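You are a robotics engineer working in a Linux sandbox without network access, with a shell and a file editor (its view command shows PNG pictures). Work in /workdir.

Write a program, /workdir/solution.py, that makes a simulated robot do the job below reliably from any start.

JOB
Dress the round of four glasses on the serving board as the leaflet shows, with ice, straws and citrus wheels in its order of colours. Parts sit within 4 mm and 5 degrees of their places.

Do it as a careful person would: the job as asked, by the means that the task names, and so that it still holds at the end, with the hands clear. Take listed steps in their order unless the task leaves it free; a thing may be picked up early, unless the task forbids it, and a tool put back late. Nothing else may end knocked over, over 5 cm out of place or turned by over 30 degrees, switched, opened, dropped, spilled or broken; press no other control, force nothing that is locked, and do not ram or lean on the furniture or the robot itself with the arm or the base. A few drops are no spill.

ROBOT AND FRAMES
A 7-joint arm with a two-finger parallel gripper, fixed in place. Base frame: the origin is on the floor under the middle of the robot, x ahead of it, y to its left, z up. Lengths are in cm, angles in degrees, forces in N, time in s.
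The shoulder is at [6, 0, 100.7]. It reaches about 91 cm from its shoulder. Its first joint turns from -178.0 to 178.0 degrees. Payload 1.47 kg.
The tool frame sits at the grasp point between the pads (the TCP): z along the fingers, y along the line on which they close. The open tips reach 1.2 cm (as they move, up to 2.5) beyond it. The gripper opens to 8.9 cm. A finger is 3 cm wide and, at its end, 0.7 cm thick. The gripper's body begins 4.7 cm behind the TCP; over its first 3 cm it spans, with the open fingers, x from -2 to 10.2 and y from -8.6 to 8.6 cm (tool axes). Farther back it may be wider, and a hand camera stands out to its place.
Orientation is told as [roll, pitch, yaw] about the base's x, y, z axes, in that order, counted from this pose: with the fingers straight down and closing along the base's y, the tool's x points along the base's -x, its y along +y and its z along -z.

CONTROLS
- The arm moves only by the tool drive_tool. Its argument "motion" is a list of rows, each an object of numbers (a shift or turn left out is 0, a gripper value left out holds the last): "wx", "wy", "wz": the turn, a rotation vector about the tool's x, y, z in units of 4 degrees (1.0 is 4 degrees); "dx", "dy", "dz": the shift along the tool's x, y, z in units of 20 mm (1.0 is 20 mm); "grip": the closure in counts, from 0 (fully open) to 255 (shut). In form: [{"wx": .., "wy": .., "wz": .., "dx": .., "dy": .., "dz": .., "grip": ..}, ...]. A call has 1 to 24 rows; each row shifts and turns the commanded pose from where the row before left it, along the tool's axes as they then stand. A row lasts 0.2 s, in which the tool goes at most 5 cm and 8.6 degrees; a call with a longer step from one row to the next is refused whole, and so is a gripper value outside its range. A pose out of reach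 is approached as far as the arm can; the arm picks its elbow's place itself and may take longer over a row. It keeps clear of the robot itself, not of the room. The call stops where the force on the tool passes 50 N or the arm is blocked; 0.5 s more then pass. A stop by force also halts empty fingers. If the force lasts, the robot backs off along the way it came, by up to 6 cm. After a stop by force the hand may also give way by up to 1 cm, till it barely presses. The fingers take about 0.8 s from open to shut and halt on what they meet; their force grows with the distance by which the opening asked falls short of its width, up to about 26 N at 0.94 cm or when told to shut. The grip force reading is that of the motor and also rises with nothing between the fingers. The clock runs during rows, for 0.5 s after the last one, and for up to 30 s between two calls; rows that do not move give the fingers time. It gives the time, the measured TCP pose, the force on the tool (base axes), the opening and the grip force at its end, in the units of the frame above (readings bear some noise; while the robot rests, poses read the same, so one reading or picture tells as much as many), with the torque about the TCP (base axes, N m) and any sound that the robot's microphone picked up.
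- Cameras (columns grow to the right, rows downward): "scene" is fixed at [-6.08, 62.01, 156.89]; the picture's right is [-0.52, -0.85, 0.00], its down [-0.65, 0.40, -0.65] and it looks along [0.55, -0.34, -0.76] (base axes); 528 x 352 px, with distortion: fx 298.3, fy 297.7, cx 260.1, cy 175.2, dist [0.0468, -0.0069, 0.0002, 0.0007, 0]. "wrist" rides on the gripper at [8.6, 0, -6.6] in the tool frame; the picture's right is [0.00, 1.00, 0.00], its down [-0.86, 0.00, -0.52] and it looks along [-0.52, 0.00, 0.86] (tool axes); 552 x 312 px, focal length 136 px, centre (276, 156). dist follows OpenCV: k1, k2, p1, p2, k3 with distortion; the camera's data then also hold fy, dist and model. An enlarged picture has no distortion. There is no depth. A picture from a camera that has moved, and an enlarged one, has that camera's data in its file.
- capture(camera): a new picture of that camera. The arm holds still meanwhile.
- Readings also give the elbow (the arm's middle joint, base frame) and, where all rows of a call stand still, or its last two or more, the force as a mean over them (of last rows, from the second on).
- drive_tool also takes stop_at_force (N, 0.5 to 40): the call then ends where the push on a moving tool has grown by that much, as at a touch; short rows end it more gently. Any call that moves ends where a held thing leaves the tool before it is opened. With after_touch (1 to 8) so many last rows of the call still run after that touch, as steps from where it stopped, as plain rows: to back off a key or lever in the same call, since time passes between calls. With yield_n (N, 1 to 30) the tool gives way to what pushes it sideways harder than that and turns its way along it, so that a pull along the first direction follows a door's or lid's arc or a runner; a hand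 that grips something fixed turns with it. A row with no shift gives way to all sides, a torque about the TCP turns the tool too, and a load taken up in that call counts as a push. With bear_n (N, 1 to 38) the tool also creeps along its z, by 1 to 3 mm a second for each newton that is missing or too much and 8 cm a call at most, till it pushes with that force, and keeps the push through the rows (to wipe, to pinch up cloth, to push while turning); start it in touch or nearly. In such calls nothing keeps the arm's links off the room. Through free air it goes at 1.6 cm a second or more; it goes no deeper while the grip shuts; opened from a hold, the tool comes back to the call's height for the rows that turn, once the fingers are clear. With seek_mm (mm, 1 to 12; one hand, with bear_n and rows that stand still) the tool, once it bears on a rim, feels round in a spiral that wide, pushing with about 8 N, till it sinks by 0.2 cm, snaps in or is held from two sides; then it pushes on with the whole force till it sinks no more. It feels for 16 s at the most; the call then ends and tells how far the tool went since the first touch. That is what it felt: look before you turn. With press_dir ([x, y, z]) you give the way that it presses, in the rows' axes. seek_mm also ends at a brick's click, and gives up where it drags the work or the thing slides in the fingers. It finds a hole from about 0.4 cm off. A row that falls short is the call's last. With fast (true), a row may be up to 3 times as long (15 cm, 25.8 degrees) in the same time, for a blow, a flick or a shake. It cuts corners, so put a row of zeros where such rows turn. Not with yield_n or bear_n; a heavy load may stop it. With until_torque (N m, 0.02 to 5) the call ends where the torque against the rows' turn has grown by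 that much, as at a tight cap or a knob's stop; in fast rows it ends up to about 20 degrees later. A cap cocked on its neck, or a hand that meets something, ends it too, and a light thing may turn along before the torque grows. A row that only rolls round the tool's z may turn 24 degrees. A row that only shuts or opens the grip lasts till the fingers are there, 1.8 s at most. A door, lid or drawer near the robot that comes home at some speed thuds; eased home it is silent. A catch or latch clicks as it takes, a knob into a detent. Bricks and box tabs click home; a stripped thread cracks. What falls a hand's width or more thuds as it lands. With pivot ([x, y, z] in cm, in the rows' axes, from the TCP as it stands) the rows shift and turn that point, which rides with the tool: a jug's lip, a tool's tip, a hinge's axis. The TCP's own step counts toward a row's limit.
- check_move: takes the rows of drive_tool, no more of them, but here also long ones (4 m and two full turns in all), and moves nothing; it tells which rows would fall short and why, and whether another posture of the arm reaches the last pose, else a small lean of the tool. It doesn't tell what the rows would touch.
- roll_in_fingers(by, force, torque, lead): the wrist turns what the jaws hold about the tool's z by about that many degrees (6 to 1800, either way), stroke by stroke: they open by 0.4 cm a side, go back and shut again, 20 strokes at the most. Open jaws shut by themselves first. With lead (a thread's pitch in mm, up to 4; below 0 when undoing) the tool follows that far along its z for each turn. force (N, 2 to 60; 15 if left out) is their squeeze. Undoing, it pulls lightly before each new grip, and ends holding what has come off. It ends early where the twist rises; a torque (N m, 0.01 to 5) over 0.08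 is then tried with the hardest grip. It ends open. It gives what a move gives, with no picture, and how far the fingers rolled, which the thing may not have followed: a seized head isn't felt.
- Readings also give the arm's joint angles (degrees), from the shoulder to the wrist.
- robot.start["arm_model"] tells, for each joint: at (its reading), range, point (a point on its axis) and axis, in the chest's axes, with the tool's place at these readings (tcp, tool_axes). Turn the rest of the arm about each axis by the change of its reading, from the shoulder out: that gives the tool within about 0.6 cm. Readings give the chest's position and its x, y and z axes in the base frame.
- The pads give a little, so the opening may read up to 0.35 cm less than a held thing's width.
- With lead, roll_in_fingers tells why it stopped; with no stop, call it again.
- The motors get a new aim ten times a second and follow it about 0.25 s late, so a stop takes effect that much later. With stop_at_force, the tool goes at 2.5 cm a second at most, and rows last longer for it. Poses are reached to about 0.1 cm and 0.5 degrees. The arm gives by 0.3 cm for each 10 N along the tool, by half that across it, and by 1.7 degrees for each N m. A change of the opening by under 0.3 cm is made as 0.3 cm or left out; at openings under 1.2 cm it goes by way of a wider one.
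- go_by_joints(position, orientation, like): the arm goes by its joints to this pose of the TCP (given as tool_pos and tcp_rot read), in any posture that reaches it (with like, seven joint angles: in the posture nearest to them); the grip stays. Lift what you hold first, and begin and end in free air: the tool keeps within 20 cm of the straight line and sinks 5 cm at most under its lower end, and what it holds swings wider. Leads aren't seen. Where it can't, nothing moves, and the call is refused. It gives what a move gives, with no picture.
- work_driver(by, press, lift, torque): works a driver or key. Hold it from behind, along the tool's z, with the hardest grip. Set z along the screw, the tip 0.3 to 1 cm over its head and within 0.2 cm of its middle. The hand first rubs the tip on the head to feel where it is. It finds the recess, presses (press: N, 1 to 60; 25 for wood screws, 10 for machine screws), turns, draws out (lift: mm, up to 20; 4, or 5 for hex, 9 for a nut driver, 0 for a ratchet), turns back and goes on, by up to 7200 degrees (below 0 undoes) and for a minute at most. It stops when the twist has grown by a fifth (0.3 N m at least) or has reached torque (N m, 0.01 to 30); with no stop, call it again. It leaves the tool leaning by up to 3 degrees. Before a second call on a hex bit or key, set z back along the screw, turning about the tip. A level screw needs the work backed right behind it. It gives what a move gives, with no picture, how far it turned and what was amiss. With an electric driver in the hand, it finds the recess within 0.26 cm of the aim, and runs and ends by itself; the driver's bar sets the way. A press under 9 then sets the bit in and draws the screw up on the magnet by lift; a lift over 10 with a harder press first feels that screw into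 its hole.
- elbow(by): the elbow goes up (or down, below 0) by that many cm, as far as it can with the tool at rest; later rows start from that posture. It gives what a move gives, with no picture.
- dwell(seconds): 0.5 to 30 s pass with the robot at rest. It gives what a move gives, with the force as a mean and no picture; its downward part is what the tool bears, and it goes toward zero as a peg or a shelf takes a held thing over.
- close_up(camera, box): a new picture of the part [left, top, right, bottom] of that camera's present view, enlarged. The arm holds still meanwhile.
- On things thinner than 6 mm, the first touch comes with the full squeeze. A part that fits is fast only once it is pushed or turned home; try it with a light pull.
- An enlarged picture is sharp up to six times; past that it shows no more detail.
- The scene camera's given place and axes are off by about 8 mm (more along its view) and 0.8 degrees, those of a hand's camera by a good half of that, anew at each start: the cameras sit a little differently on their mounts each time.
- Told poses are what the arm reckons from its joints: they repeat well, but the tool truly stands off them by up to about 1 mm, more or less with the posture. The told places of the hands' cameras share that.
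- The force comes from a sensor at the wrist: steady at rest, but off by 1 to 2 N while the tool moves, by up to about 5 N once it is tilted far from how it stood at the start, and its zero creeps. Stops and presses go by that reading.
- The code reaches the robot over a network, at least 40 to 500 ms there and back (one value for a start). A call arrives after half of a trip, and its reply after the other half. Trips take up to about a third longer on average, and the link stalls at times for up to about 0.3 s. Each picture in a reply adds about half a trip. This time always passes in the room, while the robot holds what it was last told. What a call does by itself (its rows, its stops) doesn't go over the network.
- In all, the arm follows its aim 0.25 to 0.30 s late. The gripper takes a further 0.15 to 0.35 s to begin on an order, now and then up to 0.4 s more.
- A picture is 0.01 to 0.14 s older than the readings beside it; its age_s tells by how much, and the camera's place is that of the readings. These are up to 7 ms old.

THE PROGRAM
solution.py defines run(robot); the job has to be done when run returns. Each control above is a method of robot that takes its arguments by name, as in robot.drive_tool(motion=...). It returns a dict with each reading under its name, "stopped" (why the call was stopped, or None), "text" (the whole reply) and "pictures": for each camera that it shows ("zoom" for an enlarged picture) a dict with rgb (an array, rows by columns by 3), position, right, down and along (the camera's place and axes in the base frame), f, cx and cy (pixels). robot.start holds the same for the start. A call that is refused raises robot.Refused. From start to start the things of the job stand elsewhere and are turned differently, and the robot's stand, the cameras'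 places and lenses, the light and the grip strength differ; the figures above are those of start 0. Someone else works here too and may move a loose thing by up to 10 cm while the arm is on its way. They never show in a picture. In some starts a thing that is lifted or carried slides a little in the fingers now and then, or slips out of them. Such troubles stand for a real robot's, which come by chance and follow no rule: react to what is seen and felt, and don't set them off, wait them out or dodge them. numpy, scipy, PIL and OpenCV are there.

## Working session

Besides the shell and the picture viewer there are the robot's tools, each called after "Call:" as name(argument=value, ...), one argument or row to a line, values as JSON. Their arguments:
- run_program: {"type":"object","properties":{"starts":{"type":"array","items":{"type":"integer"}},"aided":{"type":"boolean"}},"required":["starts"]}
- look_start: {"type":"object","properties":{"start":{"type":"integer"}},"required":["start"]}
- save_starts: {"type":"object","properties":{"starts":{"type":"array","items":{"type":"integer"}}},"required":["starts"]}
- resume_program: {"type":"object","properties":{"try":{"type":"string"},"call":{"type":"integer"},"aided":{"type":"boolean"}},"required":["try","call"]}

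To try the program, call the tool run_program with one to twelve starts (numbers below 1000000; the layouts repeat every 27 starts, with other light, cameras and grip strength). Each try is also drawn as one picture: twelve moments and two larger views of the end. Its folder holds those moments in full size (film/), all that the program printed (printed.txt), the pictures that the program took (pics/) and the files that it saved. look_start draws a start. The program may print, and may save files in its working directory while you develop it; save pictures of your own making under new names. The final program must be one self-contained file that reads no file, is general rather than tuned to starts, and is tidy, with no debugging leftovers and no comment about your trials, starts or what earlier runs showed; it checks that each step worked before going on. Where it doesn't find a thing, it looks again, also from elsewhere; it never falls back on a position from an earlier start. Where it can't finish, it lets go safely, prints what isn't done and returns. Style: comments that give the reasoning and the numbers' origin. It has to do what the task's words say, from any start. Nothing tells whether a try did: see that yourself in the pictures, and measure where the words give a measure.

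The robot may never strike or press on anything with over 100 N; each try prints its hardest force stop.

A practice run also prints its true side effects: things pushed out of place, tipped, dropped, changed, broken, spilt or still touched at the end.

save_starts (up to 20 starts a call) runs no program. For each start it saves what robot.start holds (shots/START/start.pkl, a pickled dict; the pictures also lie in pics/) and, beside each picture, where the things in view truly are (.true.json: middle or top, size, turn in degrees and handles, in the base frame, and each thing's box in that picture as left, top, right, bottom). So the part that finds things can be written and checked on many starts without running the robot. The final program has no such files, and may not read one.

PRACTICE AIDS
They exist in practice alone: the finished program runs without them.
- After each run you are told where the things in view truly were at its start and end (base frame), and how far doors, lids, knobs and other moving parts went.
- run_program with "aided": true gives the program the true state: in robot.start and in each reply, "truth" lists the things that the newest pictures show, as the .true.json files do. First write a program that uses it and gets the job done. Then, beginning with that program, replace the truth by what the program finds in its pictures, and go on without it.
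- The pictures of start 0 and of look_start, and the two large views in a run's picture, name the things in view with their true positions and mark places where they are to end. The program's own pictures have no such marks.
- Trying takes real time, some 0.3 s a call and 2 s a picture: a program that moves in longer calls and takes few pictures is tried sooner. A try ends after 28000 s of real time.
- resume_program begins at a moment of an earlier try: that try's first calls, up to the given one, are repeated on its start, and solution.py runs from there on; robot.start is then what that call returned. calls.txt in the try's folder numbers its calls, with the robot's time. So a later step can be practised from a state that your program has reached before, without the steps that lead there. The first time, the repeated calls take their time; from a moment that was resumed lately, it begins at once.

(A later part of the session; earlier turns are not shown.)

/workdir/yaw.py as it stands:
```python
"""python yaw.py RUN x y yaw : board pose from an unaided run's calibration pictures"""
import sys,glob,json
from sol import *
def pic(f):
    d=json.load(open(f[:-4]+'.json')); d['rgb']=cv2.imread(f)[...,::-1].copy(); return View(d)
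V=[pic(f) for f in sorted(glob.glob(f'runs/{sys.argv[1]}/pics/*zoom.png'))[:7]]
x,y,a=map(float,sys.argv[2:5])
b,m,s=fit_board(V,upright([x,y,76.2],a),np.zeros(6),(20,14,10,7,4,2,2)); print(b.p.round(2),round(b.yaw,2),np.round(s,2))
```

Call:
run_program(
  starts=[3001,3006,3011,3013,3015],
)

```text
start 3001: the program ran to its end; ended at 1122 s after 691 calls; force stops 0; side effects: none; picture: runs/042_start3001/film.png
truly, at the start (base frame, cm): serving board middle [43.2, 40.8, 75.1], turned -42.0 degrees; collins glass middle [12.2, 41.3, 80.7], turned 58.0 degrees; long ice block middle [51.6, 45.3, 78.4], turned 140.0 degrees; cocktail straw middle [65.7, 15.3, 84.3], turned 134.0 degrees; lime wheel middle [63.6, 23.1, 78.4], turned -46.0 degrees; collins glass middle [8.2, 54.2, 81.3], turned -152.0 degrees; long ice block middle [58.9, 38.2, 78.4], turned -120.0 degrees; cocktail straw middle [57.1, 6.9, 84.3], turned 134.0 degrees; orange wheel middle [53.6, 13.3, 78.4], turned -46.0 degrees; collins glass middle [20.6, 55.1, 81.3], turned -91.0 degrees; long ice block middle [42.1, 57.4, 78.4], turned -136.0 degrees; cocktail straw middle [69.9, 19.5, 84.3], turned 134.0 degrees; collins glass middle [35.5, 65.8, 81.1], turned -6.0 degrees; long ice block middle [35.0, 19.5, 78.4], turned 6.0 degrees; cocktail straw middle [61.4, 11.1, 84.3], turned 134.0 degrees; lemon wheel middle [58.6, 18.2, 78.4], turned -46.0 degrees
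truly, at the end (base frame, cm): serving board middle [43.2, 40.8, 75.1], turned -42.0 degrees; collins glass middle [33.7, 49.4, 81.9], turned -135.0 degrees; long ice block middle [40.0, 43.5, 80.8], turned 48.0 degrees; cocktail straw middle [35.1, 50.8, 85.9], turned 157.0 degrees; lime wheel middle [35.6, 47.7, 88.1], turned 138.0 degrees; collins glass middle [40.0, 43.7, 81.9], turned 35.0 degrees; long ice block middle [46.2, 38.1, 80.8], turned 139.0 degrees; cocktail straw middle [41.1, 45.1, 85.9], turned 176.0 degrees; orange wheel middle [41.9, 42.0, 88.1], turned 138.0 degrees; collins glass middle [46.2, 38.0, 81.9], turned 107.0 degrees; long ice block middle [52.6, 32.2, 80.8], turned 137.0 degrees; cocktail straw middle [47.5, 39.3, 85.9], turned 168.0 degrees; collins glass middle [52.6, 32.2, 81.9], turned -106.0 degrees; long ice block middle [33.6, 49.2, 80.8], turned -44.0 degrees; cocktail straw middle [53.8, 33.5, 85.9], turned 179.0 degrees; lemon wheel middle [54.5, 30.6, 88.1], turned 140.0 degrees
Glass 1: the glass has shifted in its recess.
The round is dressed.

start 3006: the program ran to its end; ended at 1048 s after 693 calls; force stops 0; side effects: none; picture: runs/042_start3006/film.png
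truly, at the start (base frame, cm): serving board middle [38.2, 40.8, 75.1], turned 136.0 degrees; collins glass middle [35.7, 63.9, 80.7], turned 110.0 degrees; long ice block middle [40.0, 15.7, 78.4], turned -167.0 degrees; cocktail straw middle [62.6, 15.8, 84.3], turned 131.0 degrees; lime wheel middle [61.1, 23.7, 78.4], turned -49.0 degrees; collins glass middle [11.3, 54.5, 81.3], turned -129.0 degrees; long ice block middle [1.6, 50.3, 79.0], turned -40.0 degrees; cocktail straw middle [53.5, 8.0, 84.3], turned 131.0 degrees; orange wheel middle [50.5, 14.6, 78.4], turned -49.0 degrees; collins glass middle [8.9, 46.0, 81.3], turned -38.0 degrees; long ice block middle [24.4, 19.8, 78.4], turned 67.0 degrees; cocktail straw middle [67.2, 19.7, 84.3], turned 131.0 degrees; collins glass middle [19.9, 61.7, 81.3], turned -33.0 degrees; long ice block middle [27.3, 38.8, 78.4], turned 19.0 degrees; cocktail straw middle [58.1, 11.9, 84.3], turned 131.0 degrees; lemon wheel middle [55.8, 19.1, 78.4], turned -49.0 degrees
truly, at the end (base frame, cm): serving board middle [38.2, 40.8, 75.1], turned 136.0 degrees; collins glass middle [28.9, 49.6, 81.9], turned 171.0 degrees; long ice block middle [41.2, 37.8, 80.8], turned -45.0 degrees; cocktail straw middle [46.0, 30.4, 85.9], turned 156.0 degrees; lime wheel middle [45.4, 33.7, 88.1], turned -44.0 degrees; collins glass middle [41.2, 37.8, 81.9], turned -127.0 degrees; long ice block middle [28.9, 49.7, 80.8], turned -44.0 degrees; cocktail straw middle [40.0, 36.4, 85.9], turned 170.0 degrees; orange wheel middle [39.4, 39.6, 88.1], turned -44.0 degrees; collins glass middle [47.2, 31.8, 81.9], turned 68.0 degrees; long ice block middle [47.2, 31.9, 80.8], turned -44.0 degrees; cocktail straw middle [33.7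, 42.3, 85.9], turned 138.0 degrees; collins glass middle [35.0, 43.6, 81.9], turned -18.0 degrees; long ice block middle [35.1, 43.7, 80.8], turned 136.0 degrees; cocktail straw middle [27.6, 48.2, 85.9], turned 154.0 degrees; lemon wheel middle [27.1, 51.5, 88.1], turned -43.0 degrees
The round is dressed.

start 3011: the program ran to its end; ended at 1074 s after 756 calls; force stops 0; side effects: none; picture: runs/042_start3011/film.png
truly, at the start (base frame, cm): serving board middle [50.0, -7.5, 75.1], turned -90.0 degrees; collins glass middle [39.9, 18.3, 81.3], turned 86.0 degrees; long ice block middle [41.7, -22.8, 78.4], turned 29.0 degrees; cocktail straw middle [60.0, -42.6, 84.3], turned 87.0 degrees; lime wheel middle [64.3, -35.8, 78.4], turned -93.0 degrees; collins glass middle [32.5, 31.3, 81.3], turned -37.0 degrees; long ice block middle [61.9, -6.9, 78.4], turned -158.0 degrees; cocktail straw middle [48.0, -42.0, 84.3], turned 87.0 degrees; orange wheel middle [50.3, -35.1, 78.4], turned -93.0 degrees; collins glass middle [63.6, 8.1, 80.7], turned 142.0 degrees; long ice block middle [26.6, -20.1, 78.4], turned -47.0 degrees; cocktail straw middle [66.0, -42.9, 84.3], turned 87.0 degrees; collins glass middle [63.9, 21.5, 80.7], turned -28.0 degrees; long ice block middle [57.7, -1.1, 78.4], turned 9.0 degrees; cocktail straw middle [54.0, -42.3, 84.3], turned 87.0 degrees; lemon wheel middle [57.3, -35.4, 78.4], turned -93.0 degrees
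truly, at the end (base frame, cm): serving board middle [50.0, -7.5, 75.1], turned -90.0 degrees; collins glass middle [50.0, 5.3, 81.9], turned 72.0 degrees; long ice block middle [49.8, -3.2, 80.8], turned -90.0 degrees; cocktail straw middle [51.9, 5.3, 85.9], turned 119.0 degrees; lime wheel middle [50.1, 2.7, 88.1], turned 90.0 degrees; collins glass middle [49.9, -3.2, 81.9], turned 113.0 degrees; long ice block middle [49.8, -20.3, 80.8], turned 90.0 degrees; cocktail straw middle [51.8, -3.3, 85.9], turned 144.0 degrees; orange wheel middle [49.9, -5.8, 88.1], turned 91.0 degrees; collins glass middle [50.0, -11.7, 81.9], turned -9.0 degrees; long ice block middle [49.9, 5.2, 80.8], turned -90.0 degrees; cocktail straw middle [51.9, -11.8, 85.9], turned 145.0 degrees; collins glass middle [49.9, -20.2, 81.9], turned -173.0 degrees; long ice block middle [50.0, -11.8, 80.8], turned -90.0 degrees; cocktail straw middle [51.9, -20.2, 85.9], turned 144.0 degrees; lemon wheel middle [50.0, -22.7, 88.1], turned 90.0 degrees
Glass 3: the ice slipped out of the fingers.
The round is dressed.

start 3013: the program ran to its end; ended at 1041 s after 645 calls; force stops 0; side effects: none; picture: runs/042_start3013/film.png
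truly, at the start (base frame, cm): serving board middle [34.5, 40.2, 75.1], turned -43.0 degrees; collins glass middle [3.6, 38.0, 80.7], turned 108.0 degrees; long ice block middle [0.5, 69.6, 75.4], turned -139.0 degrees; cocktail straw middle [66.7, 22.0, 84.3], turned 134.0 degrees; lime wheel middle [64.7, 29.9, 78.4], turned -46.0 degrees; collins glass middle [22.8, 72.2, 80.7], turned 126.0 degrees; long ice block middle [46.4, 5.6, 78.4], turned -77.0 degrees; cocktail straw middle [58.0, 13.8, 84.3], turned 134.0 degrees; orange wheel middle [54.6, 20.2, 78.4], turned -46.0 degrees; collins glass middle [16.3, 64.6, 81.3], turned 160.0 degrees; long ice block middle [41.0, 55.4, 78.4], turned -48.0 degrees; cocktail straw middle [71.0, 26.2, 84.3], turned 134.0 degrees; collins glass middle [35.0, 67.7, 80.7], turned -138.0 degrees; long ice block middle [46.0, 49.5, 78.4], turned -36.0 degrees; cocktail straw middle [62.3, 17.9, 84.3], turned 134.0 degrees; lemon wheel middle [59.7, 25.0, 78.4], turned -46.0 degrees
truly, at the end (base frame, cm): serving board middle [34.5, 40.1, 75.1], turned -43.0 degrees; collins glass middle [25.1, 48.9, 81.9], turned -105.0 degrees; long ice block middle [43.9, 31.5, 80.8], turned 48.0 degrees; cocktail straw middle [26.5, 50.2, 85.9], turned 167.0 degrees; lime wheel middle [26.9, 47.2, 88.1], turned 138.0 degrees; collins glass middle [37.7, 37.2, 81.9], turned 8.0 degrees; long ice block middle [25.1, 48.8, 80.8], turned -134.0 degrees; cocktail straw middle [32.7, 44.4, 85.9], turned 155.0 degrees; orange wheel middle [33.3, 41.3, 88.1], turned 137.0 degrees; collins glass middle [43.9, 31.6, 81.9], turned 1.0 degrees; long ice block middle [37.6, 37.4, 80.8], turned -134.0 degrees; cocktail straw middle [39.0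, 38.7, 85.9], turned 155.0 degrees; collins glass middle [31.4, 43.1, 81.9], turned 115.0 degrees; long ice block middle [31.4, 43.0, 80.8], turned -133.0 degrees; cocktail straw middle [45.2, 33.2, 85.9], turned 169.0 degrees; lemon wheel middle [45.8, 29.8, 88.1], turned 137.0 degrees
Glass 2: the glass slipped out of the fingers.
Glass 2: the glass slid too far in the fingers to be carried.
The round is dressed.

start 3015: the program ran to its end; ended at 1156 s after 644 calls; force stops 0; side effects: none; picture: runs/042_start3015/film.png
truly, at the start (base frame, cm): serving board middle [50.0, -12.5, 75.1], turned -90.0 degrees; collins glass middle [28.5, 11.5, 80.7], turned -48.0 degrees; long ice block middle [28.3, -35.9, 78.4], turned -23.0 degrees; cocktail straw middle [52.8, -46.8, 84.3], turned 106.0 degrees; lime wheel middle [54.7, -39.0, 78.4], turned -74.0 degrees; collins glass middle [43.9, 19.2, 81.3], turned 57.0 degrees; long ice block middle [41.6, -15.8, 78.4], turned -62.0 degrees; cocktail straw middle [41.2, -50.1, 84.3], turned 106.0 degrees; orange wheel middle [41.2, -42.8, 78.4], turned -74.0 degrees; collins glass middle [62.7, 3.3, 80.7], turned -42.0 degrees; long ice block middle [57.9, -11.9, 78.4], turned 64.0 degrees; cocktail straw middle [58.5, -45.2, 84.3], turned 106.0 degrees; collins glass middle [55.5, 19.6, 81.3], turned 38.0 degrees; long ice block middle [25.6, 0.8, 78.4], turned 168.0 degrees; cocktail straw middle [47.0, -48.4, 84.3], turned 106.0 degrees; lemon wheel middle [48.0, -40.9, 78.4], turned -74.0 degrees
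truly, at the end (base frame, cm): serving board middle [50.0, -12.5, 75.1], turned -90.0 degrees; collins glass middle [50.0, 0.3, 81.9], turned -169.0 degrees; long ice block middle [49.8, -16.7, 80.8], turned -91.0 degrees; cocktail straw middle [51.9, 0.3, 85.9], turned 145.0 degrees; lime wheel middle [50.0, -2.3, 88.1], turned 90.0 degrees; collins glass middle [50.1, -8.3, 81.9], turned -121.0 degrees; long ice block middle [49.9, -8.2, 80.8], turned -89.0 degrees; cocktail straw middle [52.1, -8.3, 85.9], turned 159.0 degrees; orange wheel middle [50.0, -10.9, 88.1], turned 90.0 degrees; collins glass middle [49.9, -25.1, 81.9], turned -89.0 degrees; long ice block middle [49.8, -25.1, 80.8], turned 0.0 degrees; cocktail straw middle [51.9, -16.8, 85.9], turned 144.0 degrees; collins glass middle [50.0, -16.8, 81.9], turned -22.0 degrees; long ice block middle [49.9, 0.2, 80.8], turned 88.0 degrees; cocktail straw middle [51.7, -25.2, 85.9], turned 177.0 degrees; lemon wheel middle [50.0, -27.7, 88.1], turned 90.0 degrees
The round is dressed.
```

```bash
cd /workdir && cat > r042.txt <<'EOF'
3001 board [43.2, 40.8, 75.1] -42.0; glass [33.7, 49.4, 81.9] 0; ice [40.0, 43.5, 80.8] 48.0; straw [35.1, 50.8, 85.9] 0; wheel [35.6, 47.7, 88.1] 138.0; glass [40.0, 43.7, 81.9] 0; ice [46.2, 38.1, 80.8] 139.0; straw [41.1, 45.1, 85.9] 0; wheel [41.9, 42.0, 88.1] 138.0; glass [46.2, 38.0, 81.9] 0; ice [52.6, 32.2, 80.8] 137.0; straw [47.5, 39.3, 85.9] 0; glass [52.6, 32.2, 81.9] 0; ice [33.6, 49.2, 80.8] -44.0; straw [53.8, 33.5, 85.9] 0; wheel [54.5, 30.6, 88.1] 140.0
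3006 board [38.2, 40.8, 75.1] 136.0; glass [28.9, 49.6, 81.9] 0; ice [41.2, 37.8, 80.8] -45.0; straw [46.0, 30.4, 85.9] 0; wheel [45.4, 33.7, 88.1] -44.0; glass [41.2, 37.8, 81.9] 0; ice [28.9, 49.7, 80.8] -44.0; straw [40.0, 36.4, 85.9] 0; wheel [39.4, 39.6, 88.1] -44.0; glass [47.2, 31.8, 81.9] 0; ice [47.2, 31.9, 80.8] -44.0; straw [33.7, 42.3, 85.9] 0; glass [35.0, 43.6, 81.9] 0; ice [35.1, 43.7, 80.8] 136.0; straw [27.6, 48.2, 85.9] 0; wheel [27.1, 51.5, 88.1] -43.0
3011 board [50.0, -7.5, 75.1] -90.0; glass [50.0, 5.3, 81.9] 0; ice [49.8, -3.2, 80.8] -90.0; straw [51.9, 5.3, 85.9] 0; wheel [50.1, 2.7, 88.1] 90.0; glass [49.9, -3.2, 81.9] 0; ice [49.8, -20.3, 80.8] 90.0; straw [51.8, -3.3, 85.9] 0; wheel [49.9, -5.8, 88.1] 91.0; glass [50.0, -11.7, 81.9] 0; ice [49.9, 5.2, 80.8] -90.0; straw [51.9, -11.8, 85.9] 0; glass [49.9, -20.2, 81.9] 0; ice [50.0, -11.8, 80.8] -90.0; straw [51.9, -20.2, 85.9] 0; wheel [50.0, -22.7, 88.1] 90.0
3013 board [34.5, 40.1, 75.1] -43.0; glass [25.1, 48.9, 81.9] 0; ice [43.9, 31.5, 80.8] 48.0; straw [26.5, 50.2, 85.9] 0; wheel [26.9, 47.2, 88.1] 138.0; glass [37.7, 37.2, 81.9] 0; ice [25.1, 48.8, 80.8] -134.0; straw [32.7, 44.4, 85.9] 0; wheel [33.3, 41.3, 88.1] 137.0; glass [43.9, 31.6, 81.9] 0; ice [37.6, 37.4, 80.8] -134.0; straw [39.0, 38.7, 85.9] 0; glass [31.4, 43.1, 81.9] 0; ice [31.4, 43.0, 80.8] -133.0; straw [45.2, 33.2, 85.9] 0; wheel [45.8, 29.8, 88.1] 137.0
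3015 board [50.0, -12.5, 75.1] -90.0; glass [50.0, 0.3, 81.9] 0; ice [49.8, -16.7, 80.8] -91.0; straw [51.9, 0.3, 85.9] 0; wheel [50.0, -2.3, 88.1] 90.0; glass [50.1, -8.3, 81.9] 0; ice [49.9, -8.2, 80.8] -89.0; straw [52.1, -8.3, 85.9] 0; wheel [50.0, -10.9, 88.1] 90.0; glass [49.9, -25.1, 81.9] 0; ice [49.8, -25.1, 80.8] 0.0; straw [51.9, -16.8, 85.9] 0; glass [50.0, -16.8, 81.9] 0; ice [49.9, 0.2, 80.8] 88.0; straw [51.7, -25.2, 85.9] 0; wheel [50.0, -27.7, 88.1] 90.0
EOF
python ev.py < r042.txt
cmp solution.py final_v40.py && echo same
```

```text
3001 ok  glass 0.09 0.09 0.17 0.11 | ice 0.07 0.24 0.01 0.08 yaw 2 | straw 0.07 0.25 0.19 0.28 | wheel 0.12 0.12 0.13 yaw 2
3006 ok  glass 0.15 0.09 0.23 0.21 | ice 0.17 0.20 0.27 0.17 yaw 1 | straw 0.14 0.11 0.10 0.09 | wheel 0.11 0.06 0.07 yaw 1
3011 ok  glass 0.07 0.12 0.07 0.12 | ice 0.11 0.11 0.05 0.11 yaw 0 | straw 0.07 0.16 0.07 0.07 | wheel 0.11 0.11 0.15 yaw 1
3013 ok  glass 0.14 0.10 0.22 0.11 | ice 0.22 0.08 0.28 0.11 yaw 1 | straw 0.02 0.03 0.10 0.37 | wheel 0.25 0.08 0.18 yaw 1
3015 ok  glass 0.07 0.12 0.19 0.07 | ice 0.11 0.05 0.18 0.05 yaw 2 | straw 0.07 0.16 0.07 0.25 | wheel 0.05 0.05 0.15 yaw 0
same
```

View /workdir/runs/042_start3013/film.png

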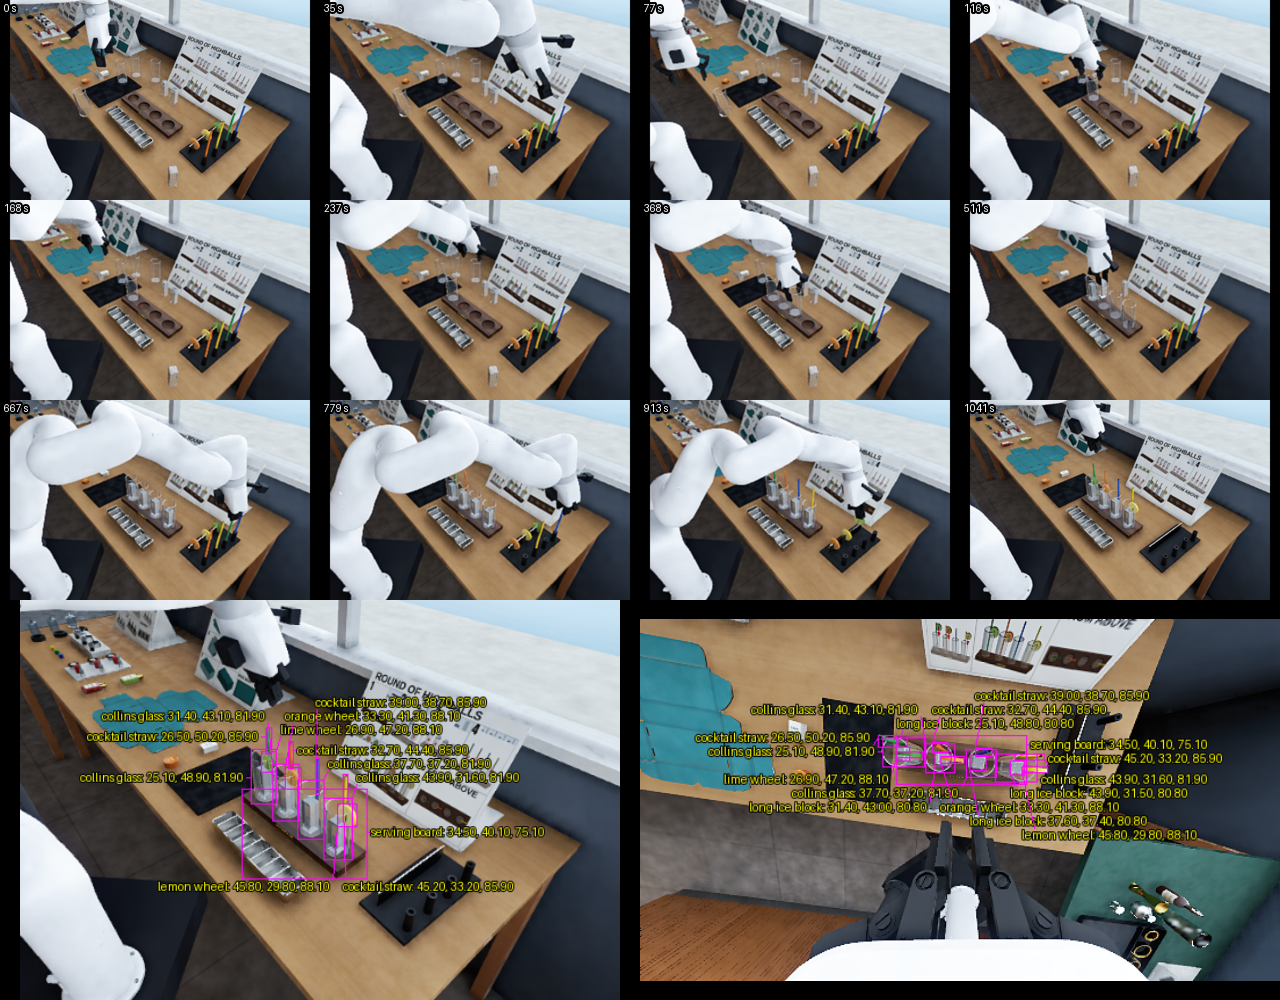

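View /workdir/runs/042_start3006/film.png

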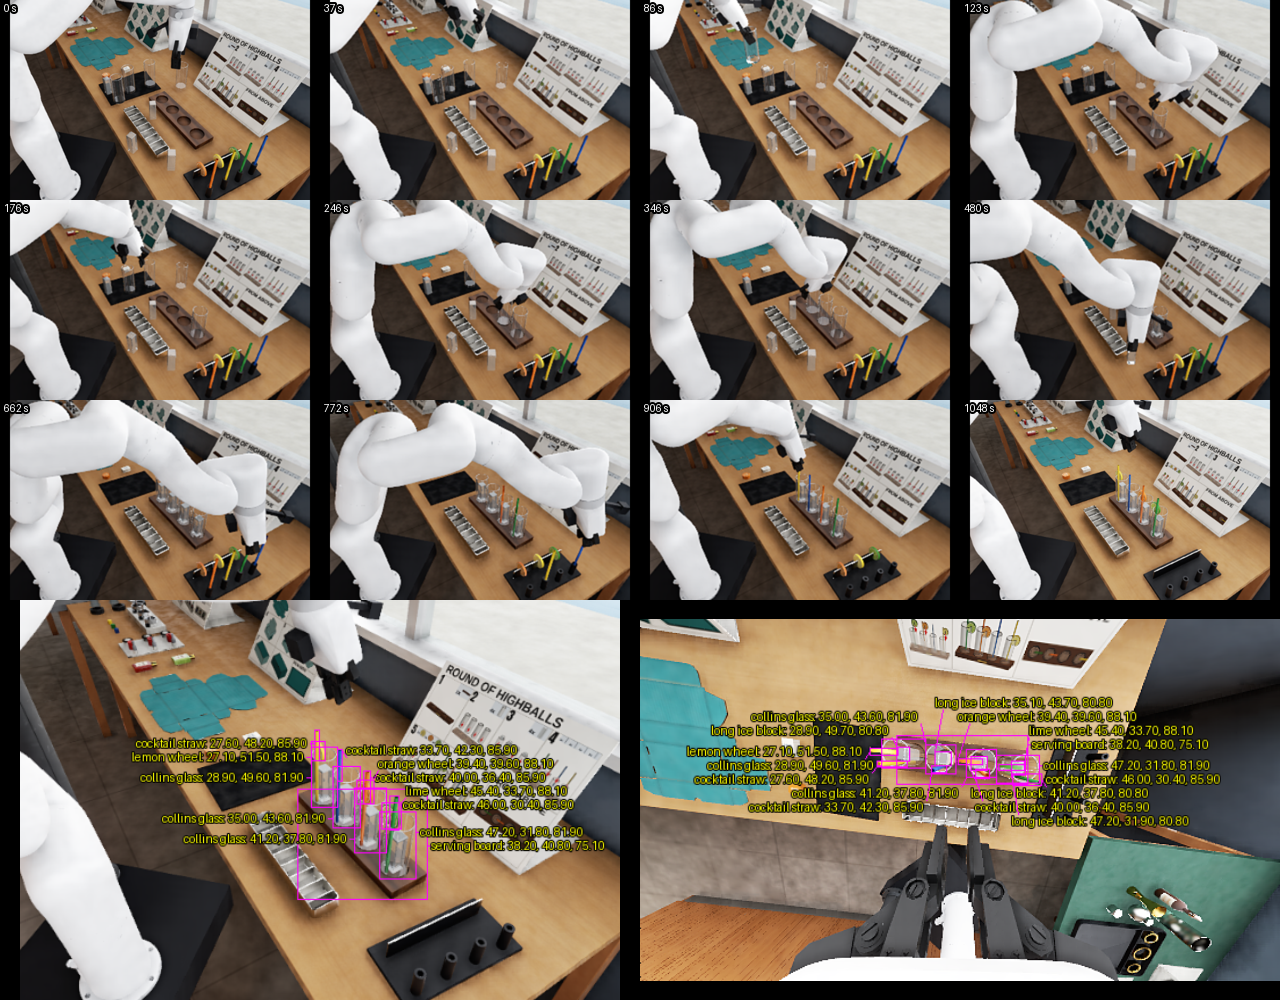

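```bash
cd /workdir && python yaw.py 042_start3013 34.5 40.2 -43; grep -n -i -E "trial|start [0-9]|earlier run|debug|truth|pickle|open\(|imwrite|TODO|np\.load|np\.save" solution.py | head -20; python -m py_compile solution.py && echo compiled; sed -n 1,60p solution.py; grep -n -i -E "badge|plate|front" solution.py | head -20
```

```text
[34.47 40.16 76.18] -42.72 [0.94 0.8  0.99 0.91 0.92 0.8  0.91]
compiled
"""Dress a round of four highball glasses on the serving board, as the leaflet shows.

The steps follow the leaflet: glasses into the recesses, an ice block into each glass, a straw
behind each block, the citrus wheels onto the rims.  Everything is measured with the wrist camera,
whose mounting error is first calibrated on the board.  Each part is measured where it stands, again
in the fingers, and again where it was put; what is off is put right before the next step.

Lengths are in cm and angles in degrees.  The board's frame has x along the row of recesses, to the
right for someone who faces the brass plate, and y away from the plate.
"""
import itertools
from collections import Counter, namedtuple

import cv2
import numpy as np
from scipy.spatial.transform import Rotation

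# ---------------------------------------------------------------------------------------------
# The things of the job (sizes measured on the parts)
# ---------------------------------------------------------------------------------------------
TABLE_GUESS = 74.0          # usual table height; only the first guess for the calibration
MAT = 0.6                   # thickness of the bar mat, on which glasses and ice may stand
BOARD = np.array([35.0, 9.1, 2.2])
RECESS_R, RECESS_DEPTH, PITCH = 2.9, 1.0, 8.5
GLASS_R, GLASS_H, GLASS_FLOOR = 2.75, 13.5, 1.2
RIM_R = 2.65                # middle line of the 2 mm wall
ICE_W, ICE_H, ICE_ROUNDING = 2.8, 8.8, 0.2
STRAW_R, STRAW_H = 0.35, 19.0
WHEEL_R, WHEEL_T = 2.4, 0.7
WHEEL_HANG = 0.6            # a wheel's middle hangs this far under the edge that carries it
LEAFLET = np.array([42.2, 30.3])
LEAFLET_SLOPE, LEAFLET_FOOT = 60.3, 0.4

# Hues as angles in the plane of log(red / green) and log(green / blue): on the parts, and in print.
HUES = {"green": 134.0, "yellow": 85.0, "orange": 59.0, "blue": -131.0}
STRAW_INKS = {"green": 128.0, "yellow": 58.0, "orange": 12.0, "blue": -95.0}
WHEEL_INKS = {"green": 101.0, "yellow": 81.0, "orange": 52.0, None: None}

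# Places, from the leaflet's view from above, scaled by the board's length; (x, y) from the middle
# of each recess.  The ice is drawn 0.1 in front of the middle; it is set nearer to the straw, so that
# a straw that creeps up to it is still in its own place.  The straw goes midway to the wall.
ICE_AT = np.array([0.0, -0.02])
STRAW_AT = np.array([0.0, 1.98])
WHEEL_AT = np.array([2.62, 0.0])

OPEN = 8.88                 # the gripper at 0 counts; it is shut at 255
UP = np.array([0.0, 0.0, 1.0])

# How each kind of part is held.
#   width: of the part;  opening, release: of the fingers as they come and go
#   tender: it bears only a light grip
#   depth: how far the pads reach over it, and so also how far it can slide and still be held
#   lift: what frees it from its seat;  lean: that of the fingers at which the camera sees it best
Grip = namedtuple("Grip", "width opening release tender depth lift lean")
GRIPS = {
    "glass": Grip(5.5, 8.0, 7.0, False, 4.8, 4.0, 25),
    "ice": Grip(2.8, 4.8, 4.2, False, 1.1, 4.0, 5),
    "straw": Grip(0.7, 2.6, 1.4, True, 2.6, 7.0, 15),
    "wheel": Grip(0.7, 2.6, 1.5, True, 1.7, 4.5, 10),
}
9:right for someone who faces the brass plate, and y away from the plate.
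40:# of each recess.  The ice is drawn 0.1 in front of the middle; it is set nearer to the straw, so that
496:    # The brass plate, 6 cm long, spoils the middle of a long side.
531:def plate_contrast(views, board):
969:    In one picture, a straw that has slid down looks like one that sits nearer the pads' front.
1508:        """Find the board, calibrate the camera on it, and see which side has the brass plate."""
1543:            contrasts = [plate_contrast(views, side) for side in sides]
1916:            # The wheel is seen edge on, with only its front edge clear; that can tell a slide, no more.
```

```bash
cd /workdir && grep ^3013 r042.txt | sed 's/\[34.5, 40.1, 75.1\] -43.0/[34.47, 40.14, 75.1] -42.72/' | python ev.py; cmp solution.py final_v40.py && echo same
```

```text
3013 ok  glass 0.12 0.13 0.14 0.11 | ice 0.15 0.11 0.23 0.13 yaw 1 | straw 0.08 0.06 0.09 0.28 | wheel 0.21 0.06 0.09 yaw 0
same
```

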